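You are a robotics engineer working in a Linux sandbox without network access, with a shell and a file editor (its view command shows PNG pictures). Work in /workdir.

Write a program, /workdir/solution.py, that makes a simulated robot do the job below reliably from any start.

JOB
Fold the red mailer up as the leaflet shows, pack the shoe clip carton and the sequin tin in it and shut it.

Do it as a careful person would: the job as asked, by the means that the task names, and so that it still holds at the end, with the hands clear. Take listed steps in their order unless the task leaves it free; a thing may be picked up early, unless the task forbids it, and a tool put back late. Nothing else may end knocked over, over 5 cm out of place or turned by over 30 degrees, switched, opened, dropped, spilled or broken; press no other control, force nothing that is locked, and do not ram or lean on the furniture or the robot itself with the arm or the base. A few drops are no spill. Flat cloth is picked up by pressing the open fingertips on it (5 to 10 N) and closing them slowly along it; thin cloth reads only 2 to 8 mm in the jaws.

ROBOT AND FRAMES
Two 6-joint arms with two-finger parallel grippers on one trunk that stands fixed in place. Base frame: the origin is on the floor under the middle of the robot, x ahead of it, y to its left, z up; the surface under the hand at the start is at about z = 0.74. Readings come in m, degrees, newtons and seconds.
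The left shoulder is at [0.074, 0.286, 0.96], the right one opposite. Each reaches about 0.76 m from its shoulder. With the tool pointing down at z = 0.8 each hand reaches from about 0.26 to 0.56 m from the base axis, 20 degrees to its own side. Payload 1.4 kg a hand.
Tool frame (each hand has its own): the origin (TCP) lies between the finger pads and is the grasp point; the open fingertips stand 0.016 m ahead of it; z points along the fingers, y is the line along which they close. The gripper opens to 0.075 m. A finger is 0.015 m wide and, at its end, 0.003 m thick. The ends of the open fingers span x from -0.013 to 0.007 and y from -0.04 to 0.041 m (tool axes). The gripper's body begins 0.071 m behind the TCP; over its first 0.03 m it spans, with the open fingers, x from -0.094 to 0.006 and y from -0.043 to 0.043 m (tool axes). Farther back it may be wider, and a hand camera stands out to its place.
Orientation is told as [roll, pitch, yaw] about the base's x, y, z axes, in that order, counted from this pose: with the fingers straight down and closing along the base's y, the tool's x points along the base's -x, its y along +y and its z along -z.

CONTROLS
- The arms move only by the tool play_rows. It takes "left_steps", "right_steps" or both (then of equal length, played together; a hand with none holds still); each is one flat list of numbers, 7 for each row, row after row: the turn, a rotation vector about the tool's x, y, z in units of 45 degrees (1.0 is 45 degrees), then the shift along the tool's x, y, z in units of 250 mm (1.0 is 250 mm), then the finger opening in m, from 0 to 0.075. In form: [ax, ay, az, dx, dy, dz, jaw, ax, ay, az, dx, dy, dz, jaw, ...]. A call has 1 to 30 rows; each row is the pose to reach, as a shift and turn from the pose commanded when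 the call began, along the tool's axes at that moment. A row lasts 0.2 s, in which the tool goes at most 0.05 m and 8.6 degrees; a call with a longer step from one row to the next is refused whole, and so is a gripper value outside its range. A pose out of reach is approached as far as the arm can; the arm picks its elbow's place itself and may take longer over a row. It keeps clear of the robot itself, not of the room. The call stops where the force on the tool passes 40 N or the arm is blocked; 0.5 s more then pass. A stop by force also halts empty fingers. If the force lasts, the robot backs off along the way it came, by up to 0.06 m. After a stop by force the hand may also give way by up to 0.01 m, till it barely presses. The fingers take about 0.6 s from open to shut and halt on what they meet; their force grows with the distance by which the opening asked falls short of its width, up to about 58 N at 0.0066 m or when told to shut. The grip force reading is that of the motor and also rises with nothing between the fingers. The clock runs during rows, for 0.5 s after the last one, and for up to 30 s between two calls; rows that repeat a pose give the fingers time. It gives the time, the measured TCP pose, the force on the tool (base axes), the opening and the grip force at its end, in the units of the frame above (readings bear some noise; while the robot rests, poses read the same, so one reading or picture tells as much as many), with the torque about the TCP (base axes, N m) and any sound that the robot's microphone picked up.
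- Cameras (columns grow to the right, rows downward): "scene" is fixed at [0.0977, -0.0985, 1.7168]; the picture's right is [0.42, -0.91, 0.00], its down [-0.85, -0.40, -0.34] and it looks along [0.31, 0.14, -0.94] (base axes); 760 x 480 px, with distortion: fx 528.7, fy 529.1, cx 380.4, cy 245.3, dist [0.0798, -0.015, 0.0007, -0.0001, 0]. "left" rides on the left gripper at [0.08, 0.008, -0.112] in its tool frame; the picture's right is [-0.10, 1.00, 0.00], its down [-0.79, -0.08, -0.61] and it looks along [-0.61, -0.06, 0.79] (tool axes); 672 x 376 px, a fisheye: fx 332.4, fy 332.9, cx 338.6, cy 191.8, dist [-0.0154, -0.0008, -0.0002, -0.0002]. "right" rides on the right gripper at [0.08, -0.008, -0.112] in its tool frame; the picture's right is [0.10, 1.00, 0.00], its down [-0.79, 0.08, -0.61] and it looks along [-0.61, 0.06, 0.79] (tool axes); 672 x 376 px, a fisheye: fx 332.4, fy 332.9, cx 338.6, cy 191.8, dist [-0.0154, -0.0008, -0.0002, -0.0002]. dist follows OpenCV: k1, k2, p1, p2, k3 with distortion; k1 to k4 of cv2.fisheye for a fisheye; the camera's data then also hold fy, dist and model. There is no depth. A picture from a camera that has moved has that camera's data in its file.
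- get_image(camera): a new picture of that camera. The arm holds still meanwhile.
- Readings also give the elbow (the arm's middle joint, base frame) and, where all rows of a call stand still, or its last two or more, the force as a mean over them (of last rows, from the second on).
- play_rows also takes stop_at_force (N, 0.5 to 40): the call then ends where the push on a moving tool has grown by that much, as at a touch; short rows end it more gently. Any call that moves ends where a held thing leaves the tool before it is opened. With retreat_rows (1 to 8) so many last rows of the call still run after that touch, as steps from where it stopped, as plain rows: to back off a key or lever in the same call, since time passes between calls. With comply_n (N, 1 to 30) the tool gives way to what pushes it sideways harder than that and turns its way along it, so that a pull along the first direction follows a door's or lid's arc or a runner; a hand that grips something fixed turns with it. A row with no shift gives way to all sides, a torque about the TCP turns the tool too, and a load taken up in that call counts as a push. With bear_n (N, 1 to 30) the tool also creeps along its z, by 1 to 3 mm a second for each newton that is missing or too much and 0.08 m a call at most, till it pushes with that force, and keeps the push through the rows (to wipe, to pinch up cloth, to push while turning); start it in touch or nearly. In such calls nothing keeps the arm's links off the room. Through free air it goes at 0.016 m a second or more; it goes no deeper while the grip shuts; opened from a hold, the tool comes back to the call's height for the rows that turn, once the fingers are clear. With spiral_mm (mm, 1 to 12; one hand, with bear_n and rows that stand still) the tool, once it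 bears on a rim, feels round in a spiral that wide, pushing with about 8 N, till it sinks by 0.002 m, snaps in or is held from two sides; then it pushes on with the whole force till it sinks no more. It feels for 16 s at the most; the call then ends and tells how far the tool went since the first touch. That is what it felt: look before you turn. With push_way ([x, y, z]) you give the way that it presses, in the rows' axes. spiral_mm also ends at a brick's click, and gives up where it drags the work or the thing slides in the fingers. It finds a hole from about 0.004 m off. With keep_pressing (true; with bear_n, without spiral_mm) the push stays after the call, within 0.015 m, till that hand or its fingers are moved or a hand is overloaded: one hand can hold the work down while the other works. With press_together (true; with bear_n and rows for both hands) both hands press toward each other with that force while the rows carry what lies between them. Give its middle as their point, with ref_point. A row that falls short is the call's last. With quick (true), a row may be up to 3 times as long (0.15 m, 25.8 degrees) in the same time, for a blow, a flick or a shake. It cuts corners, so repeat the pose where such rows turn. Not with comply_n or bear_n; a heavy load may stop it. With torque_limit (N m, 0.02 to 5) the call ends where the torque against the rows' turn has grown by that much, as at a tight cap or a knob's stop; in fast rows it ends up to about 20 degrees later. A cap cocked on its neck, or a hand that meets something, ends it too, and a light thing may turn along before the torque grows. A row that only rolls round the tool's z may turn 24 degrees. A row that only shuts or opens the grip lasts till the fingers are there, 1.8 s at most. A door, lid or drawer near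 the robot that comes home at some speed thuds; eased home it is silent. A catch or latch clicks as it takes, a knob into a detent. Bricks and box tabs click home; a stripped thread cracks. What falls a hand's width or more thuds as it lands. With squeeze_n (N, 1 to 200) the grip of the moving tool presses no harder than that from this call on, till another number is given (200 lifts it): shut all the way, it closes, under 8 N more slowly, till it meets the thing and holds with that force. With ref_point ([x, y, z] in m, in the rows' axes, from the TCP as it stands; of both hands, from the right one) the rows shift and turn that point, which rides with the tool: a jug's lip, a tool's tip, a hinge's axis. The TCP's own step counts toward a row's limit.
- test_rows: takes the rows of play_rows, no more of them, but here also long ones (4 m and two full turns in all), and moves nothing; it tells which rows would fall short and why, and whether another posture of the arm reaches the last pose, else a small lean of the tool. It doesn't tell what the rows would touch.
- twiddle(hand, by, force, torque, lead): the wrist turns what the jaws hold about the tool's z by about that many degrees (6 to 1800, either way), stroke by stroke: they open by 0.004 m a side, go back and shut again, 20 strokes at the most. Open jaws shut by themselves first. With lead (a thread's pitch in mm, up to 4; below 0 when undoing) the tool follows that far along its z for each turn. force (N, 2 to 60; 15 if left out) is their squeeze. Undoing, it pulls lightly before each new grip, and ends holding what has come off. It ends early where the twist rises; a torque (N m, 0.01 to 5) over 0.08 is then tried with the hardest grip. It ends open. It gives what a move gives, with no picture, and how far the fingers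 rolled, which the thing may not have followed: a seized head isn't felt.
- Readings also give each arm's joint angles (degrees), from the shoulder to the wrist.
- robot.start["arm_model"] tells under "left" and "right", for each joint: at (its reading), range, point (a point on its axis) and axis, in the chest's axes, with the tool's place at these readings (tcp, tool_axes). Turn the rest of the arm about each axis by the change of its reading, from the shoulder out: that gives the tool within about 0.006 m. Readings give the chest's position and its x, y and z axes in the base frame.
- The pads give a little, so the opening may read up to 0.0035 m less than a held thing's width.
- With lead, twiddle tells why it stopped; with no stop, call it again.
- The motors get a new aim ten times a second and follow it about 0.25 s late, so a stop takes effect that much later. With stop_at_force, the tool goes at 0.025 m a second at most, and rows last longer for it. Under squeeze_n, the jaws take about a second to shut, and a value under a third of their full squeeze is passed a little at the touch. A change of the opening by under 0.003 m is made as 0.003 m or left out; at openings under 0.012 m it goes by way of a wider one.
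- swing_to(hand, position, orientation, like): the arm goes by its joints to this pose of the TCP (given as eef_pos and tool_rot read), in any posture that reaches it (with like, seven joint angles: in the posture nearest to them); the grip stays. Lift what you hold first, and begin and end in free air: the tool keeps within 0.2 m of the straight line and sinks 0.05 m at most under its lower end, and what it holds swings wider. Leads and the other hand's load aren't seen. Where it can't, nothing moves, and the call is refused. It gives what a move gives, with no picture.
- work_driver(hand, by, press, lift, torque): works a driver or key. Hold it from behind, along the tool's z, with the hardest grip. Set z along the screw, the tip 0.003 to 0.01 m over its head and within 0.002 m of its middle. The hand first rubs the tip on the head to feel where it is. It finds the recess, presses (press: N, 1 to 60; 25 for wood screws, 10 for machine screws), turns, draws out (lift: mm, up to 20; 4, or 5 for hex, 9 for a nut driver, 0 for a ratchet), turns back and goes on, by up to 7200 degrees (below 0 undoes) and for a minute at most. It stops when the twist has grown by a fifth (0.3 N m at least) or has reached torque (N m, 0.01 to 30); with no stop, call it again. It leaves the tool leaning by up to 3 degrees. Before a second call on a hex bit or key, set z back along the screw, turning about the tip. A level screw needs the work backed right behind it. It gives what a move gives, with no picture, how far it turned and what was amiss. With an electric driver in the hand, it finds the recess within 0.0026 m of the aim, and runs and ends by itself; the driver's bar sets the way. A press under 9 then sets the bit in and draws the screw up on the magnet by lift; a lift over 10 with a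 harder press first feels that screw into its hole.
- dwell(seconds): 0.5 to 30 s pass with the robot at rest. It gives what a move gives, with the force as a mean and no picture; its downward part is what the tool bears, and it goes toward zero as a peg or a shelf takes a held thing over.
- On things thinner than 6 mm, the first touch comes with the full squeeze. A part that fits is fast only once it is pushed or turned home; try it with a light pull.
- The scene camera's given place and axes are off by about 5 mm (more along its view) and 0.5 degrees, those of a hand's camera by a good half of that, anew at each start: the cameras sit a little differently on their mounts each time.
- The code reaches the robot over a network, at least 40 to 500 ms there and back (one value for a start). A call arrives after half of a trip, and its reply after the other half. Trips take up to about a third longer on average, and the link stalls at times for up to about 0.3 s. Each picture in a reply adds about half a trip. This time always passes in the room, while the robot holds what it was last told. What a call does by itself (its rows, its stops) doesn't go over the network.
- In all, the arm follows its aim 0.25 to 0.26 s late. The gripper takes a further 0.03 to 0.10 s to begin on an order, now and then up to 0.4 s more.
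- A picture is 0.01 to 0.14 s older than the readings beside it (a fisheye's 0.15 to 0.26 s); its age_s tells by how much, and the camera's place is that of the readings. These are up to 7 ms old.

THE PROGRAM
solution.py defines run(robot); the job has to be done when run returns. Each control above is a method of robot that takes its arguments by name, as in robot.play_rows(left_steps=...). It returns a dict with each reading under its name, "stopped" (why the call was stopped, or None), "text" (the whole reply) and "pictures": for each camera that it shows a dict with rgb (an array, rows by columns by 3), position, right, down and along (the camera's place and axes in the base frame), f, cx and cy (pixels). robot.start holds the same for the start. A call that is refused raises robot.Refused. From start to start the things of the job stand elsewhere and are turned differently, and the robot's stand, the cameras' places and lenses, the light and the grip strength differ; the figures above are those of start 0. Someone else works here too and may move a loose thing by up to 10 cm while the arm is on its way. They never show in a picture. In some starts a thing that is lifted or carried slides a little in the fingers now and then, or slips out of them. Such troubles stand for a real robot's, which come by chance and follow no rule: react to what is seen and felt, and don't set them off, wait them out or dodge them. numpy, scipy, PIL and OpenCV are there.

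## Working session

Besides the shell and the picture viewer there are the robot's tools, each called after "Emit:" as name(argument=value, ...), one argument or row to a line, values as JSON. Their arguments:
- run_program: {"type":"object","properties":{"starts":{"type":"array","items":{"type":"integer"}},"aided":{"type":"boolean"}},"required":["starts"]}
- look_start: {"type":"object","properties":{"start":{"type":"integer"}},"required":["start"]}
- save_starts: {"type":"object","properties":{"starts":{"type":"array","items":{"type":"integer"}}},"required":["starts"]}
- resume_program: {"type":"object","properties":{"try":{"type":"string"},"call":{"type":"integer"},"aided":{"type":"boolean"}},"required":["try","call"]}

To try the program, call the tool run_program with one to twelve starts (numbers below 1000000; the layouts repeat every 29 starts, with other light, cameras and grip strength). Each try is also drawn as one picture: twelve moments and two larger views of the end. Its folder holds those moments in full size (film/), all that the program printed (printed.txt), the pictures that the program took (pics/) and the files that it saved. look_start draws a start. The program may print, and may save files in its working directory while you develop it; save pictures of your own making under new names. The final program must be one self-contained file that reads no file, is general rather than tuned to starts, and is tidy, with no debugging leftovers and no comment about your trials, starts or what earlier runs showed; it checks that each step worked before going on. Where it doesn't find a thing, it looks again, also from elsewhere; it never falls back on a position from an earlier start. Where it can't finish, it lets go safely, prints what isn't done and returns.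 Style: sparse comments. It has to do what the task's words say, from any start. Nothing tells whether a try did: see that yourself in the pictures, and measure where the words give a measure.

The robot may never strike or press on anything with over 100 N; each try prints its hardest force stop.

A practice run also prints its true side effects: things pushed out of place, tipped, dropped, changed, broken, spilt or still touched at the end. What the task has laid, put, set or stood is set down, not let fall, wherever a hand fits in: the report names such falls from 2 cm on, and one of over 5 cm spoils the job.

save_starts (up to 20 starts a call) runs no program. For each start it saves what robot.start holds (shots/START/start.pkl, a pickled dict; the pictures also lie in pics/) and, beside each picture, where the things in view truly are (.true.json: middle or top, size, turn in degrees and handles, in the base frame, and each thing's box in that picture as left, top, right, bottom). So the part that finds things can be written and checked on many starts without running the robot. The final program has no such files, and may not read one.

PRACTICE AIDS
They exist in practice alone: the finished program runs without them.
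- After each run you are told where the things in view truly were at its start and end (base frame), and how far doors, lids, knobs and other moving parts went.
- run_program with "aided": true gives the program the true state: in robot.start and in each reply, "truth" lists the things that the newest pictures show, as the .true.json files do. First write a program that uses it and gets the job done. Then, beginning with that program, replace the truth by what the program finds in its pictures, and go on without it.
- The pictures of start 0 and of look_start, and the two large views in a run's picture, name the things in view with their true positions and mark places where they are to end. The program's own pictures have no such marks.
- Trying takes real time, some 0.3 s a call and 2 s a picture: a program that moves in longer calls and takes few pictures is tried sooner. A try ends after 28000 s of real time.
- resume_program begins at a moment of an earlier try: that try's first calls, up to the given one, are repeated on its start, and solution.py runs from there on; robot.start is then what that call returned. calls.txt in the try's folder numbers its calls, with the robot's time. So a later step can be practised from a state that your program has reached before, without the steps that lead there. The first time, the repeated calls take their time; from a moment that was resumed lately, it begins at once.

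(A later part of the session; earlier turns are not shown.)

Emit:
run_program(
  starts=[128,29,19,125,34,131,31,22,28,127,130,9],
  aided=true,
)

```text
start 128: the program ran to its end; ended at 847 s after 420 calls; force stops 0; side effects: mailer front is still touched; picture: runs/105_start128/film.png
truly, at the start (base frame, m): red mailer middle [0.479, -0.153, 0.741], turned -113.0 degrees; shoe clip carton middle [0.482, -0.505, 0.748], turned -138.0 degrees; red mailer inside top [0.483, -0.155, 0.743], turned -113.0 degrees; sequin tin middle [0.446, 0.175, 0.748], turned -97.0 degrees; red mailer right inner wall middle [0.408, -0.322, 0.741], turned to -0.0 degrees (shut 90.0, open 0.0); red mailer right wall top middle [0.421, -0.292, 0.741], turned to -0.0 degrees (shut 90.0, open 0.0); red mailer right outer wall middle [0.433, -0.262, 0.741], turned to -0.0 degrees (shut 90.0, open 0.0); red mailer right front ear middle [0.364, -0.221, 0.741], turned to -0.0 degrees (shut 90.0, open 0.0); red mailer right back ear middle [0.511, -0.283, 0.741], turned to 0.0 degrees (shut 90.0, open 0.0); red mailer front wall middle [0.405, -0.122, 0.741], turned to 0.0 degrees (shut 90.0, open 0.0); red mailer left front ear middle [0.447, -0.023, 0.741], turned to -0.0 degrees (shut 90.0, open 0.0); red mailer back wall middle [0.554, -0.185, 0.741], turned to -0.0 degrees (shut 90.0, open 0.0); red mailer right lid wing middle [0.589, -0.306, 0.741], turned to 0.0 degrees (shut 90.0, open 0.0); red mailer left outer wall middle [0.525, -0.044, 0.741], turned to -0.0 degrees (shut 90.0, open 0.0); red mailer lid middle [0.627, -0.215, 0.741], turned to -0.0 degrees (shut 90.0, open 0.0); red mailer left wall top middle [0.538, -0.014, 0.741],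 turned to -0.0 degrees (shut 90.0, open 0.0)
truly, at the end (base frame, m): red mailer middle [0.44, -0.01, 0.742], turned -90.0 degrees; shoe clip carton middle [0.409, -0.425, 0.748], turned 40.0 degrees; sequin tin middle [0.408, 0.382, 0.748], turned -68.0 degrees; red mailer right front ear middle [0.409, -0.095, 0.77], turned to 89.1 degrees (shut 90.0, open 0.0); red mailer front wall middle [0.387, -0.009, 0.771], turned to 88.6 degrees (shut 90.0, open 0.0); red mailer right back ear middle [0.468, -0.098, 0.77], turned to 82.6 degrees (shut 90.0, open 0.0); red mailer right outer wall middle [0.439, -0.128, 0.742], turned to 0.3 degrees (shut 90.0, open 0.0); red mailer back wall middle [0.491, -0.01, 0.772], turned to 89.8 degrees (shut 90.0, open 0.0); red mailer right wall top middle [0.438, -0.16, 0.742], turned to 0.1 degrees (shut 90.0, open 0.0); red mailer right lid wing middle [0.491, -0.109, 0.851], turned to 0.1 degrees (shut 90.0, open 0.0); red mailer lid middle [0.492, -0.01, 0.851], turned to -0.5 degrees (shut 90.0, open 0.0); red mailer left inner wall middle [0.44, 0.072, 0.774], turned to 102.5 degrees (shut 90.0, open 0.0); red mailer left wall top middle [0.44, 0.076, 0.802], turned to 76.6 degrees (shut 90.0, open 0.0); red mailer left outer wall middle [0.44, 0.079, 0.771], turned to 89.7 degrees (shut 90.0, open 0.0); red mailer right inner wall middle [0.438, -0.192, 0.742], turned to -0.1 degrees (shut 90.0, open 0.0); red mailer tuck flap middle [0.493, -0.01, 0.927], turned to -1.0 degrees (shut 90.0, open 0.0)
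truly, parts that move: red mailer right inner wall turns from 90 (shut) to 0 (open) degrees: -0 at the start, -0.1 to -0 on the way, -0.1 at the end; red mailer right wall top turns from 90 (shut) to 0 (open) degrees: -0 at the start, -0 to 0.4 on the way, 0.1 at the end; red mailer right outer wall turns from 90 (shut) to 0 (open) degrees: -0 at the start, -0.1 to 1.1 on the way, 0.3 at the end; red mailer right front ear turns from 90 (shut) to 0 (open) degrees: -0 at the start, -23.4 to 157.7 on the way, 89.1 at the end; red mailer right back ear turns from 90 (shut) to 0 (open) degrees: 0 at the start, -1.1 to 146 on the way, 82.6 at the end; red mailer front wall turns from 90 (shut) to 0 (open) degrees: 0 at the start, 0 to 144.7 on the way, 88.6 at the end; red mailer left front ear turns from 90 (shut) to 0 (open) degrees: -0 at the start, -20 to 155 on the way, 89.5 at the end; red mailer back wall turns from 90 (shut) to 0 (open) degrees: -0 at the start, -0.1 to 141 on the way, 89.8 at the end
FAILED folding the side walls enough
420 [89 90 0 -1 90 90 90 77 102 1 89 83 0 0 0 0]

start 29: the program ran to its end; ended at 794 s after 423 calls; force stops 1, the hardest at 40 N; side effects: mailer front is still touched; picture: runs/105_start29/film.png
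truly, at the start (base frame, m): red mailer middle [0.334, -0.085, 0.741], turned -80.0 degrees; shoe clip carton middle [0.344, -0.351, 0.748], turned 165.0 degrees; red mailer inside top [0.337, -0.085, 0.743], turned -80.0 degrees; sequin tin middle [0.37, 0.195, 0.748], turned -64.0 degrees; red mailer right inner wall middle [0.365, -0.266, 0.741], turned to -0.0 degrees (shut 90.0, open 0.0); red mailer left outer wall middle [0.313, 0.031, 0.741], turned to -0.0 degrees (shut 90.0, open 0.0); red mailer left wall top middle [0.307, 0.063, 0.741], turned to -0.0 degrees (shut 90.0, open 0.0); red mailer left front ear middle [0.237, 0.007, 0.741], turned to -0.0 degrees (shut 90.0, open 0.0); red mailer right wall top middle [0.36, -0.234, 0.741], turned to -0.0 degrees (shut 90.0, open 0.0); red mailer left inner wall middle [0.302, 0.095, 0.741], turned to -0.0 degrees (shut 90.0, open 0.0); red mailer right outer wall middle [0.354, -0.202, 0.741], turned to -0.0 degrees (shut 90.0, open 0.0); red mailer right front ear middle [0.274, -0.205, 0.741], turned to -0.0 degrees (shut 90.0, open 0.0); red mailer left back ear middle [0.393, 0.034, 0.741], turned to 0.0 degrees (shut 90.0, open 0.0); red mailer front wall middle [0.254, -0.099, 0.741], turned to 0.0 degrees (shut 90.0, open 0.0); red mailer right back ear middle [0.43, -0.178, 0.741], turned to 0.0 degrees (shut 90.0, open 0.0); red mailer back wall middle [0.413, -0.071, 0.741], turned to -0.0 degrees (shut 90.0, open 0.0)
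truly, at the end (base frame, m): red mailer middle [0.426, -0.006, 0.742], turned -90.0 degrees; shoe clip carton middle [0.4, -0.385, 0.748], turned -140.0 degrees; sequin tin middle [0.398, 0.392, 0.748], turned -34.0 degrees; red mailer right front ear middle [0.393, -0.092, 0.772], turned to 87.0 degrees (shut 90.0, open 0.0); red mailer front wall middle [0.371, -0.005, 0.77], turned to 82.3 degrees (shut 90.0, open 0.0); red mailer right back ear middle [0.456, -0.094, 0.77], turned to 80.6 degrees (shut 90.0, open 0.0); red mailer right outer wall middle [0.426, -0.124, 0.742], turned to 0.4 degrees (shut 90.0, open 0.0); red mailer back wall middle [0.479, -0.006, 0.771], turned to 88.5 degrees (shut 90.0, open 0.0); red mailer right wall top middle [0.425, -0.157, 0.742], turned to 0.2 degrees (shut 90.0, open 0.0); red mailer lid middle [0.481, -0.006, 0.85], turned to -0.5 degrees (shut 90.0, open 0.0); red mailer right lid wing middle [0.48, -0.104, 0.851], turned to 0.1 degrees (shut 90.0, open 0.0); red mailer left front ear middle [0.394, 0.08, 0.772], turned to 89.4 degrees (shut 90.0, open 0.0); red mailer left inner wall middle [0.427, 0.076, 0.774], turned to 105.4 degrees (shut 90.0, open 0.0); red mailer left wall top middle [0.427, 0.08, 0.802], turned to 73.6 degrees (shut 90.0, open 0.0); red mailer left outer wall middle [0.427, 0.083, 0.771], turned to 89.7 degrees (shut 90.0, open 0.0); red mailer right inner wall middle [0.425, -0.188, 0.742], turned to -0.1 degrees (shut 90.0, open 0.0)
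truly, parts that move: red mailer right inner wall turns from 90 (shut) to 0 (open) degrees: -0 at the start, -0.1 to -0 on the way, -0.1 at the end; red mailer left outer wall turns from 90 (shut) to 0 (open) degrees: -0 at the start, -0.3 to 92.9 on the way, 89.7 at the end; red mailer left wall top turns from 90 (shut) to 0 (open) degrees: -0 at the start, -0 to 81 on the way, 73.6 at the end; red mailer left front ear turns from 90 (shut) to 0 (open) degrees: -0 at the start, -19.2 to 156.6 on the way, 89.4 at the end; red mailer right wall top turns from 90 (shut) to 0 (open) degrees: -0 at the start, -0 to 0.6 on the way, 0.2 at the end; red mailer left inner wall turns from 90 (shut) to 0 (open) degrees: -0 at the start, -0 to 111.5 on the way, 105.4 at the end; red mailer right outer wall turns from 90 (shut) to 0 (open) degrees: -0 at the start, -0 to 2.5 on the way, 0.4 at the end; red mailer right front ear turns from 90 (shut) to 0 (open) degrees: -0 at the start, -22 to 155.6 on the way, 87 at the end
FAILED folding the side walls enough
423 [82 88 0 -1 89 90 90 74 105 1 87 81 0 0 0 0]

start 19: the program ran to its end; ended at 785 s after 417 calls; force stops 0; side effects: mailer front is still touched; picture: runs/105_start19/film.png
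truly, at the start (base frame, m): red mailer middle [0.432, -0.006, 0.741], turned -106.0 degrees; shoe clip carton middle [0.393, -0.347, 0.748], turned 107.0 degrees; red mailer inside top [0.436, -0.007, 0.743], turned -106.0 degrees; sequin tin middle [0.396, 0.259, 0.748], turned -75.0 degrees; red mailer right front ear middle [0.326, -0.088, 0.741], turned to -0.0 degrees (shut 90.0, open 0.0); red mailer left front ear middle [0.385, 0.119, 0.741], turned to -0.0 degrees (shut 90.0, open 0.0); red mailer right wall top middle [0.39, -0.151, 0.741], turned to -0.0 degrees (shut 90.0, open 0.0); red mailer right inner wall middle [0.381, -0.182, 0.741], turned to -0.0 degrees (shut 90.0, open 0.0); red mailer right outer wall middle [0.399, -0.12, 0.741], turned to -0.0 degrees (shut 90.0, open 0.0); red mailer front wall middle [0.354, 0.016, 0.741], turned to 0.0 degrees (shut 90.0, open 0.0); red mailer left outer wall middle [0.465, 0.107, 0.741], turned to -0.0 degrees (shut 90.0, open 0.0); red mailer left wall top middle [0.474, 0.139, 0.741], turned to -0.0 degrees (shut 90.0, open 0.0); red mailer right back ear middle [0.479, -0.132, 0.741], turned to 0.0 degrees (shut 90.0, open 0.0); red mailer left inner wall middle [0.483, 0.169, 0.741], turned to -0.0 degrees (shut 90.0, open 0.0); red mailer back wall middle [0.51, -0.029, 0.741], turned to -0.0 degrees (shut 90.0, open 0.0); red mailer left back ear middle [0.538, 0.075, 0.741], turned to 0.0 degrees (shut 90.0, open 0.0)
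truly, at the end (base frame, m): red mailer middle [0.436, -0.002, 0.742], turned -90.0 degrees; shoe clip carton middle [0.408, -0.393, 0.748], turned 41.0 degrees; red mailer inside top [0.44, -0.002, 0.743], turned -90.0 degrees; sequin tin middle [0.4, 0.384, 0.748], turned -45.0 degrees; red mailer right front ear middle [0.403, -0.089, 0.772], turned to 86.7 degrees (shut 90.0, open 0.0); red mailer front wall middle [0.38, -0.003, 0.77], turned to 81.7 degrees (shut 90.0, open 0.0); red mailer right back ear middle [0.469, -0.091, 0.772], turned to 79.7 degrees (shut 90.0, open 0.0); red mailer right outer wall middle [0.437, -0.12, 0.742], turned to 0.3 degrees (shut 90.0, open 0.0); red mailer right wall top middle [0.437, -0.153, 0.742], turned to 0.1 degrees (shut 90.0, open 0.0); red mailer back wall middle [0.491, -0.002, 0.771], turned to 84.1 degrees (shut 90.0, open 0.0); red mailer left front ear middle [0.403, 0.083, 0.773], turned to 89.4 degrees (shut 90.0, open 0.0); red mailer right lid wing middle [0.5, -0.101, 0.85], turned to 0.1 degrees (shut 90.0, open 0.0); red mailer lid middle [0.5, -0.002, 0.85], turned to -1.1 degrees (shut 90.0, open 0.0); red mailer left inner wall middle [0.436, 0.079, 0.774], turned to 106.2 degrees (shut 90.0, open 0.0); red mailer left wall top middle [0.436, 0.083, 0.802], turned to 72.8 degrees (shut 90.0, open 0.0); red mailer right inner wall middle [0.437, -0.185, 0.742], turned to -0.1 degrees (shut 90.0, open 0.0)
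truly, parts that move: red mailer right front ear turns from 90 (shut) to 0 (open) degrees: -0 at the start, -23.3 to 155.1 on the way, 86.7 at the end; red mailer left front ear turns from 90 (shut) to 0 (open) degrees: -0 at the start, -19.2 to 157.6 on the way, 89.4 at the end; red mailer right wall top turns from 90 (shut) to 0 (open) degrees: -0 at the start, -0 to 0.3 on the way, 0.1 at the end; red mailer right inner wall turns from 90 (shut) to 0 (open) degrees: -0 at the start, -0.1 to -0 on the way, -0.1 at the end; red mailer right outer wall turns from 90 (shut) to 0 (open) degrees: -0 at the start, -0 to 0.9 on the way, 0.3 at the end; red mailer front wall turns from 90 (shut) to 0 (open) degrees: 0 at the start, 0 to 144.4 on the way, 81.7 at the end; red mailer left outer wall turns from 90 (shut) to 0 (open) degrees: -0 at the start, -0.3 to 94 on the way, 89.7 at the end; red mailer left wall top turns from 90 (shut) to 0 (open) degrees: -0 at the start, -0 to 77.4 on the way, 72.8 at the end
FAILED folding the side walls enough
417 [82 84 -1 -1 89 89 90 73 106 0 87 80 0 0 0 0]

start 125: the program ran to its end; ended at 759 s after 373 calls; force stops 0; side effects: mailer front is still touched; picture: runs/105_start125/film.png
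truly, at the start (base frame, m): red mailer middle [0.381, 0.036, 0.741], turned -85.0 degrees; shoe clip carton middle [0.394, -0.338, 0.748], turned -159.0 degrees; red mailer inside top [0.385, 0.037, 0.743], turned -85.0 degrees; sequin tin middle [0.462, 0.338, 0.748], turned -87.0 degrees; red mailer right front ear middle [0.311, -0.078, 0.741], turned to -0.0 degrees (shut 90.0, open 0.0); red mailer left front ear middle [0.293, 0.136, 0.741], turned to -0.0 degrees (shut 90.0, open 0.0); red mailer left outer wall middle [0.371, 0.154, 0.741], turned to -0.0 degrees (shut 90.0, open 0.0); red mailer left wall top middle [0.368, 0.187, 0.741], turned to -0.0 degrees (shut 90.0, open 0.0); red mailer right wall top middle [0.394, -0.114, 0.741], turned to -0.0 degrees (shut 90.0, open 0.0); red mailer right outer wall middle [0.391, -0.081, 0.741], turned to -0.0 degrees (shut 90.0, open 0.0); red mailer left inner wall middle [0.365, 0.218, 0.741], turned to -0.0 degrees (shut 90.0, open 0.0); red mailer right inner wall middle [0.397, -0.146, 0.741], turned to -0.0 degrees (shut 90.0, open 0.0); red mailer front wall middle [0.301, 0.029, 0.741], turned to 0.0 degrees (shut 90.0, open 0.0); red mailer left back ear middle [0.451, 0.15, 0.741], turned to 0.0 degrees (shut 90.0, open 0.0); red mailer right back ear middle [0.47, -0.064, 0.741], turned to 0.0 degrees (shut 90.0, open 0.0); red mailer back wall middle [0.462, 0.043, 0.741], turned to -0.0 degrees (shut 90.0, open 0.0)
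truly, at the end (base frame, m): red mailer middle [0.433, 0.005, 0.742], turned -90.0 degrees; shoe clip carton middle [0.402, -0.383, 0.748], turned -139.0 degrees; red mailer inside top [0.437, 0.005, 0.743], turned -90.0 degrees; sequin tin middle [0.404, 0.394, 0.748], turned -58.0 degrees; red mailer right front ear middle [0.403, -0.081, 0.77], turned to 88.2 degrees (shut 90.0, open 0.0); red mailer front wall middle [0.381, 0.005, 0.771], turned to 88.7 degrees (shut 90.0, open 0.0); red mailer right back ear middle [0.462, -0.084, 0.77], turned to 80.8 degrees (shut 90.0, open 0.0); red mailer right outer wall middle [0.433, -0.113, 0.742], turned to 0.5 degrees (shut 90.0, open 0.0); red mailer back wall middle [0.485, 0.004, 0.771], turned to 89.9 degrees (shut 90.0, open 0.0); red mailer right wall top middle [0.432, -0.146, 0.742], turned to 0.2 degrees (shut 90.0, open 0.0); red mailer right lid wing middle [0.485, -0.094, 0.851], turned to 0.0 degrees (shut 90.0, open 0.0); red mailer lid middle [0.485, 0.004, 0.851], turned to -0.6 degrees (shut 90.0, open 0.0); red mailer left inner wall middle [0.434, 0.086, 0.773], turned to 97.1 degrees (shut 90.0, open 0.0); red mailer left wall top middle [0.434, 0.09, 0.801], turned to 82.1 degrees (shut 90.0, open 0.0); red mailer left outer wall middle [0.434, 0.093, 0.771], turned to 89.6 degrees (shut 90.0, open 0.0); red mailer right inner wall middle [0.432, -0.178, 0.742], turned to -0.0 degrees (shut 90.0, open 0.0)
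truly, parts that move: red mailer right front ear turns from 90 (shut) to 0 (open) degrees: -0 at the start, -22.6 to 157 on the way, 88.2 at the end; red mailer left front ear turns from 90 (shut) to 0 (open) degrees: -0 at the start, -19.5 to 156.1 on the way, 89.4 at the end; red mailer left outer wall turns from 90 (shut) to 0 (open) degrees: -0 at the start, -0.3 to 93.2 on the way, 89.6 at the end; red mailer left wall top turns from 90 (shut) to 0 (open) degrees: -0 at the start, -0.1 to 85.6 on the way, 82.1 at the end; red mailer right wall top turns from 90 (shut) to 0 (open) degrees: -0 at the start, -0 to 0.3 on the way, 0.2 at the end; red mailer right outer wall turns from 90 (shut) to 0 (open) degrees: -0 at the start, -0 to 1.5 on the way, 0.5 at the end; red mailer left inner wall turns from 90 (shut) to 0 (open) degrees: -0 at the start, -0 to 110.3 on the way, 97.1 at the end; red mailer right inner wall turns from 90 (shut) to 0 (open) degrees: -0 at the start, -0 to -0 on the way, -0 at the end
FAILED folding the side walls enough
373 [89 90 -1 -1 89 89 90 82 97 0 88 81 0 0 0 0]

start 34: the program ran to its end; ended at 745 s after 409 calls; force stops 0; side effects: mailer front is still touched; picture: runs/105_start34/film.png
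truly, at the start (base frame, m): red mailer middle [0.474, -0.001, 0.741], turned -111.0 degrees; shoe clip carton middle [0.481, -0.411, 0.748], turned 129.0 degrees; red mailer inside top [0.478, -0.002, 0.743], turned -111.0 degrees; sequin tin middle [0.493, 0.251, 0.748], turned -76.0 degrees; red mailer front wall middle [0.399, 0.028, 0.741], turned to 0.0 degrees (shut 90.0, open 0.0); red mailer left front ear middle [0.438, 0.128, 0.741], turned to -0.0 degrees (shut 90.0, open 0.0); red mailer right front ear middle [0.362, -0.073, 0.741], turned to -0.0 degrees (shut 90.0, open 0.0); red mailer left outer wall middle [0.516, 0.11, 0.741], turned to -0.0 degrees (shut 90.0, open 0.0); red mailer left wall top middle [0.528, 0.14, 0.741], turned to -0.0 degrees (shut 90.0, open 0.0); red mailer right inner wall middle [0.41, -0.172, 0.741], turned to -0.0 degrees (shut 90.0, open 0.0); red mailer right wall top middle [0.421, -0.142, 0.741], turned to -0.0 degrees (shut 90.0, open 0.0); red mailer right outer wall middle [0.433, -0.111, 0.741], turned to -0.0 degrees (shut 90.0, open 0.0); red mailer left inner wall middle [0.539, 0.17, 0.741], turned to -0.0 degrees (shut 90.0, open 0.0); red mailer back wall middle [0.55, -0.03, 0.741], turned to -0.0 degrees (shut 90.0, open 0.0); red mailer left back ear middle [0.587, 0.072, 0.741], turned to 0.0 degrees (shut 90.0, open 0.0); red mailer right back ear middle [0.511, -0.129, 0.741], turned to 0.0 degrees (shut 90.0, open 0.0)
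truly, at the end (base frame, m): red mailer middle [0.434, 0.001, 0.742], turned -90.0 degrees; shoe clip carton middle [0.402, -0.387, 0.748], turned -140.0 degrees; red mailer inside top [0.438, 0.001, 0.743], turned -90.0 degrees; sequin tin middle [0.404, 0.387, 0.748], turned -46.0 degrees; red mailer right front ear middle [0.404, -0.085, 0.77], turned to 87.1 degrees (shut 90.0, open 0.0); red mailer front wall middle [0.382, 0.001, 0.771], turned to 88.3 degrees (shut 90.0, open 0.0); red mailer right back ear middle [0.463, -0.088, 0.77], turned to 79.4 degrees (shut 90.0, open 0.0); red mailer right outer wall middle [0.434, -0.117, 0.742], turned to 0.5 degrees (shut 90.0, open 0.0); red mailer back wall middle [0.486, 0.001, 0.771], turned to 89.8 degrees (shut 90.0, open 0.0); red mailer right wall top middle [0.434, -0.15, 0.742], turned to 0.1 degrees (shut 90.0, open 0.0); red mailer right lid wing middle [0.486, -0.097, 0.851], turned to 0.1 degrees (shut 90.0, open 0.0); red mailer lid middle [0.486, 0.001, 0.851], turned to -0.5 degrees (shut 90.0, open 0.0); red mailer left inner wall middle [0.434, 0.083, 0.773], turned to 98.9 degrees (shut 90.0, open 0.0); red mailer left wall top middle [0.434, 0.087, 0.801], turned to 80.3 degrees (shut 90.0, open 0.0); red mailer left outer wall middle [0.434, 0.09, 0.771], turned to 89.6 degrees (shut 90.0, open 0.0); red mailer right inner wall middle [0.434, -0.181, 0.742], turned to -0.1 degrees (shut 90.0, open 0.0)
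truly, parts that move: red mailer front wall turns from 90 (shut) to 0 (open) degrees: 0 at the start, 0 to 144.5 on the way, 88.3 at the end; red mailer left front ear turns from 90 (shut) to 0 (open) degrees: -0 at the start, -19.5 to 156 on the way, 89.4 at the end; red mailer right front ear turns from 90 (shut) to 0 (open) degrees: -0 at the start, -23.6 to 156.3 on the way, 87.1 at the end; red mailer left outer wall turns from 90 (shut) to 0 (open) degrees: -0 at the start, -0.3 to 92.7 on the way, 89.6 at the end; red mailer left wall top turns from 90 (shut) to 0 (open) degrees: -0 at the start, -0 to 84.3 on the way, 80.3 at the end; red mailer right inner wall turns from 90 (shut) to 0 (open) degrees: -0 at the start, -0.1 to -0 on the way, -0.1 at the end; red mailer right wall top turns from 90 (shut) to 0 (open) degrees: -0 at the start, -0 to 0.2 on the way, 0.1 at the end; red mailer right outer wall turns from 90 (shut) to 0 (open) degrees: -0 at the start, -0 to 1.4 on the way, 0.5 at the end
FAILED folding the side walls enough
409 [88 90 0 -1 89 89 90 80 99 3 87 79 0 0 0 0]

start 131: the program ran to its end; ended at 937 s after 502 calls; force stops 0; side effects: mailer front is still touched; picture: runs/105_start131/film.png
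truly, at the start (base frame, m): red mailer middle [0.344, 0.013, 0.741], turned -61.0 degrees; shoe clip carton middle [0.451, -0.297, 0.748], turned 67.0 degrees; red mailer inside top [0.347, 0.015, 0.743], turned -61.0 degrees; sequin tin middle [0.421, 0.323, 0.748], turned -93.0 degrees; red mailer left outer wall middle [0.286, 0.116, 0.741], turned to -0.0 degrees (shut 90.0, open 0.0); red mailer left wall top middle [0.27, 0.145, 0.741], turned to -0.0 degrees (shut 90.0, open 0.0); red mailer left back ear middle [0.36, 0.146, 0.741], turned to 0.0 degrees (shut 90.0, open 0.0); red mailer left inner wall middle [0.254, 0.173, 0.741], turned to -0.0 degrees (shut 90.0, open 0.0); red mailer left front ear middle [0.222, 0.068, 0.741], turned to -0.0 degrees (shut 90.0, open 0.0); red mailer back wall middle [0.415, 0.053, 0.741], turned to -0.0 degrees (shut 90.0, open 0.0); red mailer left lid wing middle [0.435, 0.178, 0.741], turned to 0.0 degrees (shut 90.0, open 0.0); red mailer front wall middle [0.274, -0.026, 0.741], turned to 0.0 degrees (shut 90.0, open 0.0); red mailer lid middle [0.484, 0.092, 0.741], turned to -0.0 degrees (shut 90.0, open 0.0); red mailer right back ear middle [0.466, -0.041, 0.741], turned to 0.0 degrees (shut 90.0, open 0.0); red mailer right outer wall middle [0.402, -0.089, 0.741], turned to -0.0 degrees (shut 90.0, open 0.0); red mailer right front ear middle [0.328, -0.119, 0.741], turned to -0.0 degrees (shut 90.0, open 0.0)
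truly, at the end (base frame, m): red mailer middle [0.433, 0.001, 0.742], turned -90.0 degrees; shoe clip carton middle [0.408, -0.383, 0.748], turned 40.0 degrees; red mailer inside top [0.437, 0.001, 0.743], turned -90.0 degrees; sequin tin middle [0.407, 0.389, 0.748], turned -63.0 degrees; red mailer right front ear middle [0.403, -0.084, 0.77], turned to 90.4 degrees (shut 90.0, open 0.0); red mailer front wall middle [0.38, 0.001, 0.771], turned to 88.9 degrees (shut 90.0, open 0.0); red mailer right back ear middle [0.462, -0.088, 0.77], turned to 78.9 degrees (shut 90.0, open 0.0); red mailer right outer wall middle [0.433, -0.117, 0.742], turned to 0.3 degrees (shut 90.0, open 0.0); red mailer back wall middle [0.484, 0.001, 0.771], turned to 90.1 degrees (shut 90.0, open 0.0); red mailer right wall top middle [0.433, -0.15, 0.742], turned to 0.1 degrees (shut 90.0, open 0.0); red mailer right lid wing middle [0.484, -0.097, 0.851], turned to 0.0 degrees (shut 90.0, open 0.0); red mailer lid middle [0.484, 0.001, 0.851], turned to -0.6 degrees (shut 90.0, open 0.0); red mailer left inner wall middle [0.432, 0.082, 0.773], turned to 99.8 degrees (shut 90.0, open 0.0); red mailer left wall top middle [0.432, 0.086, 0.801], turned to 79.4 degrees (shut 90.0, open 0.0); red mailer right inner wall middle [0.433, -0.182, 0.742], turned to -0.1 degrees (shut 90.0, open 0.0); red mailer left outer wall middle [0.432, 0.09, 0.771], turned to 89.6 degrees (shut 90.0, open 0.0)
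truly, parts that move: red mailer left outer wall turns from 90 (shut) to 0 (open) degrees: -0 at the start, -0.3 to 94.3 on the way, 89.6 at the end; red mailer left wall top turns from 90 (shut) to 0 (open) degrees: -0 at the start, -0 to 81.7 on the way, 79.4 at the end; red mailer left back ear turns from 90 (shut) to 0 (open) degrees: 0 at the start, -17.9 to 138.8 on the way, 89.5 at the end; red mailer left inner wall turns from 90 (shut) to 0 (open) degrees: -0 at the start, -0 to 124.7 on the way, 99.8 at the end; red mailer left front ear turns from 90 (shut) to 0 (open) degrees: -0 at the start, -18.7 to 156.9 on the way, 89.4 at the end; red mailer back wall turns from 90 (shut) to 0 (open) degrees: -0 at the start, -0.1 to 141.2 on the way, 90.1 at the end; red mailer left lid wing turns from 90 (shut) to 0 (open) degrees: 0 at the start, -10.1 to 38 on the way, 0.2 at the end; red mailer front wall turns from 90 (shut) to 0 (open) degrees: 0 at the start, 0 to 144 on the way, 88.9 at the end
FAILED folding the side walls enough
502 [89 90 -1 -1 89 90 90 79 100 0 90 79 0 0 0 0]

start 31: the program ran to its end; ended at 808 s after 415 calls; force stops 0; side effects: mailer front is still touched; picture: runs/105_start31/film.png
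truly, at the start (base frame, m): red mailer middle [0.435, -0.092, 0.741], turned -101.0 degrees; shoe clip carton middle [0.517, -0.404, 0.748], turned -3.0 degrees; red mailer inside top [0.439, -0.093, 0.743], turned -101.0 degrees; sequin tin middle [0.481, 0.206, 0.748], turned -104.0 degrees; napkin middle [0.691, 0.461, 0.756], its own corners [[0.827, 0.459, 0.741], [0.727, 0.419, 0.742], [0.601, 0.522, 0.741], [0.707, 0.583, 0.741]], 31% lying open; red mailer right inner wall middle [0.399, -0.271, 0.741], turned to -0.0 degrees (shut 90.0, open 0.0); red mailer right wall top middle [0.406, -0.24, 0.741], turned to -0.0 degrees (shut 90.0, open 0.0); red mailer right front ear middle [0.336, -0.181, 0.741], turned to -0.0 degrees (shut 90.0, open 0.0); red mailer right outer wall middle [0.412, -0.207, 0.741], turned to -0.0 degrees (shut 90.0, open 0.0); red mailer left inner wall middle [0.471, 0.087, 0.741], turned to -0.0 degrees (shut 90.0, open 0.0)
truly, at the end (base frame, m): red mailer middle [0.434, -0.005, 0.742], turned -90.0 degrees; shoe clip carton middle [0.41, -0.385, 0.748], turned 40.0 degrees; red mailer inside top [0.438, -0.005, 0.743], turned -90.0 degrees; sequin tin middle [0.409, 0.385, 0.748], turned -74.0 degrees; red mailer right front ear middle [0.404, -0.09, 0.77], turned to 89.6 degrees (shut 90.0, open 0.0); red mailer front wall middle [0.382, -0.005, 0.771], turned to 88.6 degrees (shut 90.0, open 0.0); red mailer right back ear middle [0.462, -0.094, 0.769], turned to 80.1 degrees (shut 90.0, open 0.0); red mailer right outer wall middle [0.433, -0.123, 0.742], turned to 0.2 degrees (shut 90.0, open 0.0); red mailer back wall middle [0.485, -0.005, 0.771], turned to 90.8 degrees (shut 90.0, open 0.0); red mailer right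 wall top middle [0.433, -0.156, 0.742], turned to 0.1 degrees (shut 90.0, open 0.0); red mailer right lid wing middle [0.483, -0.104, 0.851], turned to 0.0 degrees (shut 90.0, open 0.0); red mailer lid middle [0.484, -0.005, 0.851], turned to -0.5 degrees (shut 90.0, open 0.0); red mailer left inner wall middle [0.435, 0.076, 0.773], turned to 101.0 degrees (shut 90.0, open 0.0); red mailer left wall top middle [0.435, 0.08, 0.801], turned to 78.2 degrees (shut 90.0, open 0.0); red mailer left outer wall middle [0.435, 0.083, 0.771], turned to 89.6 degrees (shut 90.0, open 0.0); red mailer right inner wall middle [0.432, -0.188, 0.742], turned to -0.1 degrees (shut 90.0, open 0.0)
truly, parts that move: red mailer right inner wall turns from 90 (shut) to 0 (open) degrees: -0 at the start, -0.1 to -0 on the way, -0.1 at the end; red mailer right wall top turns from 90 (shut) to 0 (open) degrees: -0 at the start, -0 to 0.3 on the way, 0.1 at the end; red mailer right front ear turns from 90 (shut) to 0 (open) degrees: -0 at the start, -23.1 to 159.8 on the way, 89.6 at the end; red mailer right outer wall turns from 90 (shut) to 0 (open) degrees: -0 at the start, -0 to 1.7 on the way, 0.2 at the end; red mailer left inner wall turns from 90 (shut) to 0 (open) degrees: -0 at the start, -0 to 111.5 on the way, 101 at the end; red mailer right back ear turns from 90 (shut) to 0 (open) degrees: 0 at the start, -1.1 to 142.8 on the way, 80.1 at the end; red mailer front wall turns from 90 (shut) to 0 (open) degrees: 0 at the start, 0 to 144.6 on the way, 88.6 at the end; red mailer left front ear turns from 90 (shut) to 0 (open) degrees: -0 at the start, -19.7 to 162.2 on the way, 89.5 at the end
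FAILED folding the side walls enough
415 [89 91 0 0 90 90 90 78 101 1 90 80 0 0 0 0]

start 22: the program ran to its end; ended at 732 s after 383 calls; force stops 0; side effects: mailer front is still touched; picture: runs/105_start22/film.png
truly, at the start (base frame, m): red mailer middle [0.352, -0.065, 0.741], turned -65.0 degrees; shoe clip carton middle [0.437, -0.381, 0.748], turned 172.0 degrees; red mailer inside top [0.355, -0.064, 0.743], turned -65.0 degrees; sequin tin middle [0.457, 0.228, 0.748], turned -68.0 degrees; red mailer right front ear middle [0.324, -0.196, 0.741], turned to -0.0 degrees (shut 90.0, open 0.0); red mailer right outer wall middle [0.401, -0.173, 0.741], turned to -0.0 degrees (shut 90.0, open 0.0); red mailer right wall top middle [0.414, -0.203, 0.741], turned to -0.0 degrees (shut 90.0, open 0.0); red mailer right inner wall middle [0.428, -0.232, 0.741], turned to -0.0 degrees (shut 90.0, open 0.0); red mailer front wall middle [0.278, -0.099, 0.741], turned to 0.0 degrees (shut 90.0, open 0.0); red mailer right back ear middle [0.469, -0.13, 0.741], turned to 0.0 degrees (shut 90.0, open 0.0); red mailer back wall middle [0.426, -0.032, 0.741], turned to -0.0 degrees (shut 90.0, open 0.0); red mailer right lid wing middle [0.539, -0.088, 0.741], turned to 0.0 degrees (shut 90.0, open 0.0); red mailer left front ear middle [0.235, -0.001, 0.741], turned to -0.0 degrees (shut 90.0, open 0.0); red mailer left outer wall middle [0.303, 0.042, 0.741], turned to -0.0 degrees (shut 90.0, open 0.0); red mailer lid middle [0.498, 0.001, 0.741], turned to -0.0 degrees (shut 90.0, open 0.0); red mailer left back ear middle [0.379, 0.065, 0.741], turned to 0.0 degrees (shut 90.0, open 0.0)
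truly, at the end (base frame, m): red mailer middle [0.428, -0.002, 0.742], turned -90.0 degrees; shoe clip carton middle [0.437, -0.381, 0.748], turned 172.0 degrees; red mailer inside top [0.432, -0.002, 0.743], turned -90.0 degrees; sequin tin middle [0.406, 0.389, 0.748], turned -38.0 degrees; red mailer right front ear middle [0.398, -0.088, 0.77], turned to 86.3 degrees (shut 90.0, open 0.0); red mailer front wall middle [0.376, -0.002, 0.771], turned to 88.7 degrees (shut 90.0, open 0.0); red mailer right back ear middle [0.457, -0.09, 0.77], turned to 81.8 degrees (shut 90.0, open 0.0); red mailer right outer wall middle [0.428, -0.12, 0.742], turned to 0.4 degrees (shut 90.0, open 0.0); red mailer back wall middle [0.48, -0.002, 0.771], turned to 90.0 degrees (shut 90.0, open 0.0); red mailer right wall top middle [0.428, -0.153, 0.742], turned to 0.1 degrees (shut 90.0, open 0.0); red mailer right lid wing middle [0.48, -0.101, 0.851], turned to 0.1 degrees (shut 90.0, open 0.0); red mailer lid middle [0.48, -0.002, 0.851], turned to -0.5 degrees (shut 90.0, open 0.0); red mailer left inner wall middle [0.429, 0.08, 0.773], turned to 99.0 degrees (shut 90.0, open 0.0); red mailer left wall top middle [0.429, 0.083, 0.801], turned to 80.2 degrees (shut 90.0, open 0.0); red mailer right inner wall middle [0.427, -0.185, 0.742], turned to -0.1 degrees (shut 90.0, open 0.0); red mailer left outer wall middle [0.429, 0.087, 0.771], turned to 89.6 degrees (shut 90.0, open 0.0)
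truly, parts that move: red mailer right front ear turns from 90 (shut) to 0 (open) degrees: -0 at the start, -22.8 to 154.7 on the way, 86.3 at the end; red mailer right outer wall turns from 90 (shut) to 0 (open) degrees: -0 at the start, -0 to 1.8 on the way, 0.4 at the end; red mailer right wall top turns from 90 (shut) to 0 (open) degrees: -0 at the start, -0 to 0.3 on the way, 0.1 at the end; red mailer right inner wall turns from 90 (shut) to 0 (open) degrees: -0 at the start, -0.1 to -0 on the way, -0.1 at the end; red mailer front wall turns from 90 (shut) to 0 (open) degrees: 0 at the start, 0 to 144.4 on the way, 88.7 at the end; red mailer right back ear turns from 90 (shut) to 0 (open) degrees: 0 at the start, -1.1 to 146.1 on the way, 81.8 at the end; red mailer back wall turns from 90 (shut) to 0 (open) degrees: -0 at the start, -0.1 to 140.6 on the way, 90 at the end; red mailer right lid wing turns from 90 (shut) to 0 (open) degrees: 0 at the start, 0 to 0.1 on the way, 0.1 at the end
FAILED folding the side walls enough
383 [89 90 0 0 89 90 90 80 99 2 86 82 0 0 0 0]

start 28: the program ran to its end; ended at 813 s after 396 calls; force stops 0; side effects: mailer front is still touched; picture: runs/105_start28/film.png
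truly, at the start (base frame, m): red mailer middle [0.401, 0.121, 0.741], turned -122.0 degrees; shoe clip carton middle [0.497, -0.279, 0.748], turned 21.0 degrees; red mailer inside top [0.405, 0.119, 0.743], turned -122.0 degrees; sequin tin middle [0.463, 0.408, 0.748], turned -69.0 degrees; red mailer front wall middle [0.333, 0.164, 0.741], turned to 0.0 degrees (shut 90.0, open 0.0); red mailer right front ear middle [0.276, 0.072, 0.741], turned to -0.0 degrees (shut 90.0, open 0.0); red mailer left front ear middle [0.391, 0.254, 0.741], turned to -0.0 degrees (shut 90.0, open 0.0); red mailer right outer wall middle [0.338, 0.021, 0.741], turned to -0.0 degrees (shut 90.0, open 0.0); red mailer right wall top middle [0.321, -0.007, 0.741], turned to -0.0 degrees (shut 90.0, open 0.0); red mailer left outer wall middle [0.464, 0.22, 0.741], turned to -0.0 degrees (shut 90.0, open 0.0); red mailer right inner wall middle [0.303, -0.034, 0.741], turned to -0.0 degrees (shut 90.0, open 0.0); red mailer back wall middle [0.47, 0.077, 0.741], turned to -0.0 degrees (shut 90.0, open 0.0); red mailer left wall top middle [0.482, 0.248, 0.741], turned to -0.0 degrees (shut 90.0, open 0.0); red mailer right back ear middle [0.411, -0.013, 0.741], turned to 0.0 degrees (shut 90.0, open 0.0); red mailer left inner wall middle [0.499, 0.275, 0.741], turned to -0.0 degrees (shut 90.0, open 0.0); red mailer left back ear middle [0.526, 0.169, 0.741], turned to 0.0 degrees (shut 90.0, open 0.0)
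truly, at the end (base frame, m): red mailer middle [0.429, 0.004, 0.742], turned -90.0 degrees; shoe clip carton middle [0.412, -0.385, 0.748], turned 39.0 degrees; red mailer inside top [0.433, 0.004, 0.743], turned -90.0 degrees; sequin tin middle [0.406, 0.385, 0.748], turned -39.0 degrees; red mailer right front ear middle [0.399, -0.082, 0.77], turned to 86.9 degrees (shut 90.0, open 0.0); red mailer front wall middle [0.377, 0.004, 0.771], turned to 88.4 degrees (shut 90.0, open 0.0); red mailer right back ear middle [0.459, -0.084, 0.77], turned to 81.6 degrees (shut 90.0, open 0.0); red mailer right outer wall middle [0.429, -0.114, 0.742], turned to 0.4 degrees (shut 90.0, open 0.0); red mailer back wall middle [0.481, 0.004, 0.771], turned to 89.1 degrees (shut 90.0, open 0.0); red mailer right wall top middle [0.429, -0.147, 0.742], turned to 0.1 degrees (shut 90.0, open 0.0); red mailer right lid wing middle [0.483, -0.094, 0.851], turned to 0.0 degrees (shut 90.0, open 0.0); red mailer lid middle [0.483, 0.004, 0.851], turned to -0.5 degrees (shut 90.0, open 0.0); red mailer left inner wall middle [0.429, 0.086, 0.773], turned to 101.4 degrees (shut 90.0, open 0.0); red mailer left wall top middle [0.429, 0.09, 0.801], turned to 77.7 degrees (shut 90.0, open 0.0); red mailer right inner wall middle [0.429, -0.178, 0.742], turned to -0.1 degrees (shut 90.0, open 0.0); red mailer left outer wall middle [0.429, 0.093, 0.771], turned to 89.6 degrees (shut 90.0, open 0.0)
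truly, parts that move: red mailer front wall turns from 90 (shut) to 0 (open) degrees: 0 at the start, 0 to 144.4 on the way, 88.4 at the end; red mailer right front ear turns from 90 (shut) to 0 (open) degrees: -0 at the start, -22.5 to 154.8 on the way, 86.9 at the end; red mailer left front ear turns from 90 (shut) to 0 (open) degrees: -0 at the start, -19.5 to 160.1 on the way, 89.4 at the end; red mailer right outer wall turns from 90 (shut) to 0 (open) degrees: -0 at the start, -0 to 2.3 on the way, 0.4 at the end; red mailer right wall top turns from 90 (shut) to 0 (open) degrees: -0 at the start, -0 to 0.4 on the way, 0.1 at the end; red mailer left outer wall turns from 90 (shut) to 0 (open) degrees: -0 at the start, -0.3 to 93.6 on the way, 89.6 at the end; red mailer right inner wall turns from 90 (shut) to 0 (open) degrees: -0 at the start, -0.1 to -0 on the way, -0.1 at the end; red mailer back wall turns from 90 (shut) to 0 (open) degrees: -0 at the start, -0.1 to 140.5 on the way, 89.1 at the end
FAILED folding the side walls enough
396 [88 89 0 -1 89 89 90 78 101 3 87 82 0 0 0 0]

start 127: the program ran to its end; ended at 1235 s after 665 calls; force stops 0; side effects: none; picture: runs/105_start127/film.png
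truly, at the start (base frame, m): red mailer middle [0.476, -0.013, 0.741], turned -69.0 degrees; shoe clip carton middle [0.53, -0.3, 0.748], turned -31.0 degrees; red mailer inside top [0.479, -0.011, 0.743], turned -69.0 degrees; sequin tin middle [0.498, 0.303, 0.748], turned -63.0 degrees; red mailer left inner wall middle [0.411, 0.158, 0.741], turned to -0.0 degrees (shut 90.0, open 0.0); red mailer left wall top middle [0.422, 0.128, 0.741], turned to -0.0 degrees (shut 90.0, open 0.0); red mailer right front ear middle [0.439, -0.141, 0.741], turned to -0.0 degrees (shut 90.0, open 0.0)
truly, at the end (base frame, m): red mailer middle [0.439, -0.018, 0.741], turned -85.0 degrees; shoe clip carton middle [0.405, -0.387, 0.748], turned 39.0 degrees; red mailer inside top [0.443, -0.018, 0.743], turned -85.0 degrees; sequin tin middle [0.405, 0.385, 0.748], turned -33.0 degrees; red mailer right inner wall middle [0.455, -0.2, 0.743], turned to -0.1 degrees (shut 90.0, open 0.0); red mailer left wall top middle [0.428, 0.108, 0.79], turned to 21.2 degrees (shut 90.0, open 0.0); red mailer right wall top middle [0.452, -0.168, 0.742], turned to 0.1 degrees (shut 90.0, open 0.0); red mailer left inner wall middle [0.43, 0.086, 0.81], turned to 72.7 degrees (shut 90.0, open 0.0); red mailer right front ear middle [0.414, -0.105, 0.772], turned to 90.2 degrees (shut 90.0, open 0.0); red mailer right outer wall middle [0.449, -0.136, 0.742], turned to 0.6 degrees (shut 90.0, open 0.0); red mailer right lid wing middle [0.522, -0.11, 0.848], turned to 0.0 degrees (shut 90.0, open 0.0); red mailer left lid wing middle [0.506, 0.086, 0.848], turned to -2.0 degrees (shut 90.0, open 0.0); red mailer left outer wall middle [0.43, 0.089, 0.764], turned to 50.6 degrees (shut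 90.0, open 0.0); red mailer right back ear middle [0.482, -0.104, 0.774], turned to 79.2 degrees (shut 90.0, open 0.0); red mailer left front ear middle [0.399, 0.065, 0.772], turned to 85.8 degrees (shut 90.0, open 0.0); red mailer left back ear middle [0.467, 0.074, 0.774], turned to 78.2 degrees (shut 90.0, open 0.0)
truly, parts that move: red mailer left inner wall turns from 90 (shut) to 0 (open) degrees: -0 at the start, -0.1 to 128.7 on the way, 72.7 at the end; red mailer left wall top turns from 90 (shut) to 0 (open) degrees: -0 at the start, -0 to 67.2 on the way, 21.2 at the end; red mailer right front ear turns from 90 (shut) to 0 (open) degrees: -0 at the start, -21.8 to 161.9 on the way, 90.2 at the end; red mailer left outer wall turns from 90 (shut) to 0 (open) degrees: -0 at the start, -0.3 to 92.3 on the way, 50.6 at the end; red mailer left front ear turns from 90 (shut) to 0 (open) degrees: -0 at the start, -18.7 to 153.1 on the way, 85.8 at the end; red mailer front wall turns from 90 (shut) to 0 (open) degrees: 0 at the start, 0 to 144.2 on the way, 83 at the end; red mailer right wall top turns from 90 (shut) to 0 (open) degrees: -0 at the start, -0 to 0.2 on the way, 0.1 at the end; red mailer right inner wall turns from 90 (shut) to 0 (open) degrees: -0 at the start, -0.1 to -0 on the way, -0.1 at the end
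FAILED folding the side walls it did not work in 7 tries
665 [83 78 -1 0 86 78 51 21 73 -2 90 79 1 0 0 0]

start 130: the program ran to its end; ended at 530 s after 281 calls; force stops 0; side effects: none; picture: runs/105_start130/film.png
truly, at the start (base frame, m): red mailer middle [0.327, -0.02, 0.741], turned -113.0 degrees; shoe clip carton middle [0.359, -0.271, 0.748], turned -92.0 degrees; red mailer inside top [0.33, -0.022, 0.743], turned -113.0 degrees; sequin tin middle [0.401, 0.364, 0.748], turned -82.0 degrees; red mailer left front ear middle [0.296, 0.11, 0.741], turned to -0.0 degrees (shut 90.0, open 0.0); red mailer left wall top middle [0.386, 0.118, 0.741], turned to -0.0 degrees (shut 90.0, open 0.0); red mailer left inner wall middle [0.399, 0.148, 0.741], turned to -0.0 degrees (shut 90.0, open 0.0); red mailer left outer wall middle [0.373, 0.088, 0.741], turned to -0.0 degrees (shut 90.0, open 0.0); red mailer right outer wall middle [0.28, -0.129, 0.741], turned to -0.0 degrees (shut 90.0, open 0.0); red mailer right wall top middle [0.267, -0.159, 0.741], turned to -0.0 degrees (shut 90.0, open 0.0); red mailer right inner wall middle [0.255, -0.188, 0.741], turned to -0.0 degrees (shut 90.0, open 0.0); red mailer right back ear middle [0.357, -0.15, 0.741], turned to 0.0 degrees (shut 90.0, open 0.0); red mailer front wall middle [0.252, 0.012, 0.741], turned to 0.0 degrees (shut 90.0, open 0.0); red mailer right front ear middle [0.211, -0.088, 0.741], turned to -0.0 degrees (shut 90.0, open 0.0); red mailer left back ear middle [0.442, 0.047, 0.741], turned to 0.0 degrees (shut 90.0, open 0.0); red mailer right lid wing middle [0.435, -0.174, 0.741], turned to 0.0 degrees (shut 90.0, open 0.0)
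truly, at the end (base frame, m): red mailer middle [0.404, -0.004, 0.741], turned -76.0 degrees; shoe clip carton middle [0.411, -0.386, 0.748], turned -141.0 degrees; red mailer inside top [0.408, -0.003, 0.743], turned -76.0 degrees; sequin tin middle [0.401, 0.364, 0.748], turned -82.0 degrees; red mailer left inner wall middle [0.358, 0.173, 0.742], turned to -0.0 degrees (shut 90.0, open 0.0); red mailer right inner wall middle [0.45, -0.181, 0.742], turned to -0.0 degrees (shut 90.0, open 0.0); red mailer right front ear middle [0.364, -0.125, 0.763], turned to 0.0 degrees (shut 90.0, open 0.0); red mailer right wall top middle [0.442, -0.15, 0.742], turned to 0.2 degrees (shut 90.0, open 0.0); red mailer left wall top middle [0.366, 0.142, 0.742], turned to 0.1 degrees (shut 90.0, open 0.0); red mailer right outer wall middle [0.434, -0.118, 0.742], turned to 0.1 degrees (shut 90.0, open 0.0); red mailer left outer wall middle [0.375, 0.111, 0.742], turned to 0.2 degrees (shut 90.0, open 0.0); red mailer left back ear middle [0.454, 0.12, 0.743], turned to 0.2 degrees (shut 90.0, open 0.0); red mailer left front ear middle [0.31, 0.083, 0.763], turned to 0.0 degrees (shut 90.0, open 0.0); red mailer left lid wing middle [0.537, 0.122, 0.766], turned to 58.4 degrees (shut 90.0, open 0.0); red mailer right back ear middle [0.508, -0.088, 0.743], turned to 0.0 degrees (shut 90.0, open 0.0); red mailer front wall middle [0.336, -0.021, 0.764], turned to 50.6 degrees (shut 90.0, open 0.0)
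truly, parts that move: red mailer left front ear turns from 90 (shut) to 0 (open) degrees: -0 at the start, -0 to -0 on the way, 0 at the end; red mailer left wall top turns from 90 (shut) to 0 (open) degrees: -0 at the start, -0 to 0.2 on the way, 0.1 at the end; red mailer left inner wall turns from 90 (shut) to 0 (open) degrees: -0 at the start, -0 to -0 on the way, -0 at the end; red mailer left outer wall turns from 90 (shut) to 0 (open) degrees: -0 at the start, -0 to 0.6 on the way, 0.2 at the end; red mailer right outer wall turns from 90 (shut) to 0 (open) degrees: -0 at the start, -0.1 to 0.3 on the way, 0.1 at the end; red mailer right wall top turns from 90 (shut) to 0 (open) degrees: -0 at the start, -0 to 0.3 on the way, 0.2 at the end; red mailer right inner wall turns from 90 (shut) to 0 (open) degrees: -0 at the start, -0 to -0 on the way, -0 at the end; red mailer right back ear turns from 90 (shut) to 0 (open) degrees: 0 at the start, 0 to 0.1 on the way, 0 at the end
FAILED raising the front and back walls it did not work in 7 tries
281 [51 3 0 0 0 0 0 0 0 58 0 0 0 0 0 0]

start 9: the program ran to its end; ended at 925 s after 426 calls; force stops 0; side effects: mailer front is still touched; picture: runs/105_start9/film.png
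truly, at the start (base frame, m): red mailer middle [0.381, 0.036, 0.741], turned -85.0 degrees; shoe clip carton middle [0.395, -0.337, 0.748], turned -159.0 degrees; red mailer inside top [0.385, 0.037, 0.743], turned -85.0 degrees; sequin tin middle [0.462, 0.338, 0.748], turned -87.0 degrees; red mailer right front ear middle [0.311, -0.078, 0.741], turned to -0.0 degrees (shut 90.0, open 0.0); red mailer right outer wall middle [0.391, -0.081, 0.741], turned to -0.0 degrees (shut 90.0, open 0.0); red mailer right wall top middle [0.394, -0.114, 0.741], turned to -0.0 degrees (shut 90.0, open 0.0); red mailer front wall middle [0.301, 0.029, 0.741], turned to 0.0 degrees (shut 90.0, open 0.0); red mailer right inner wall middle [0.397, -0.146, 0.741], turned to -0.0 degrees (shut 90.0, open 0.0); red mailer right back ear middle [0.47, -0.064, 0.741], turned to 0.0 degrees (shut 90.0, open 0.0); red mailer left front ear middle [0.293, 0.137, 0.741], turned to -0.0 degrees (shut 90.0, open 0.0); red mailer left outer wall middle [0.371, 0.154, 0.741], turned to -0.0 degrees (shut 90.0, open 0.0); red mailer left wall top middle [0.368, 0.187, 0.741], turned to -0.0 degrees (shut 90.0, open 0.0); red mailer left inner wall middle [0.365, 0.219, 0.741], turned to -0.0 degrees (shut 90.0, open 0.0); red mailer back wall middle [0.462, 0.043, 0.741], turned to -0.0 degrees (shut 90.0, open 0.0); red mailer left back ear middle [0.451, 0.15, 0.741], turned to 0.0 degrees (shut 90.0, open 0.0)
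truly, at the end (base frame, m): red mailer middle [0.431, 0.003, 0.742], turned -91.0 degrees; shoe clip carton middle [0.403, -0.38, 0.748], turned -139.0 degrees; red mailer inside top [0.435, 0.003, 0.743], turned -91.0 degrees; sequin tin middle [0.405, 0.392, 0.748], turned -57.0 degrees; red mailer right front ear middle [0.4, -0.082, 0.77], turned to 88.4 degrees (shut 90.0, open 0.0); red mailer front wall middle [0.379, 0.004, 0.771], turned to 88.7 degrees (shut 90.0, open 0.0); red mailer right back ear middle [0.458, -0.088, 0.769], turned to 77.4 degrees (shut 90.0, open 0.0); red mailer right outer wall middle [0.429, -0.115, 0.742], turned to 0.4 degrees (shut 90.0, open 0.0); red mailer back wall middle [0.482, 0.002, 0.771], turned to 90.8 degrees (shut 90.0, open 0.0); red mailer right wall top middle [0.428, -0.148, 0.742], turned to 0.1 degrees (shut 90.0, open 0.0); red mailer right lid wing middle [0.479, -0.097, 0.851], turned to 0.0 degrees (shut 90.0, open 0.0); red mailer lid middle [0.481, 0.002, 0.851], turned to -0.4 degrees (shut 90.0, open 0.0); red mailer left inner wall middle [0.432, 0.084, 0.773], turned to 100.4 degrees (shut 90.0, open 0.0); red mailer left wall top middle [0.432, 0.088, 0.801], turned to 78.8 degrees (shut 90.0, open 0.0); red mailer left outer wall middle [0.432, 0.091, 0.771], turned to 89.6 degrees (shut 90.0, open 0.0); red mailer right inner wall middle [0.428, -0.18, 0.742], turned to -0.1 degrees (shut 90.0, open 0.0)
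truly, parts that move: red mailer right front ear turns from 90 (shut) to 0 (open) degrees: -0 at the start, -22.1 to 157.1 on the way, 88.4 at the end; red mailer right outer wall turns from 90 (shut) to 0 (open) degrees: -0 at the start, -0 to 2 on the way, 0.4 at the end; red mailer right wall top turns from 90 (shut) to 0 (open) degrees: -0 at the start, -0 to 0.3 on the way, 0.1 at the end; red mailer front wall turns from 90 (shut) to 0 (open) degrees: 0 at the start, 0 to 144.3 on the way, 88.7 at the end; red mailer right inner wall turns from 90 (shut) to 0 (open) degrees: -0 at the start, -0.1 to -0 on the way, -0.1 at the end; red mailer right back ear turns from 90 (shut) to 0 (open) degrees: 0 at the start, -1.1 to 137.3 on the way, 77.4 at the end; red mailer left front ear turns from 90 (shut) to 0 (open) degrees: -0 at the start, -19.4 to 157.1 on the way, 89.4 at the end; red mailer left outer wall turns from 90 (shut) to 0 (open) degrees: -0 at the start, -0.3 to 92.7 on the way, 89.6 at the end
FAILED folding the side walls enough
426 [89 91 0 -1 89 90 90 79 100 1 88 77 0 0 0 0]
```

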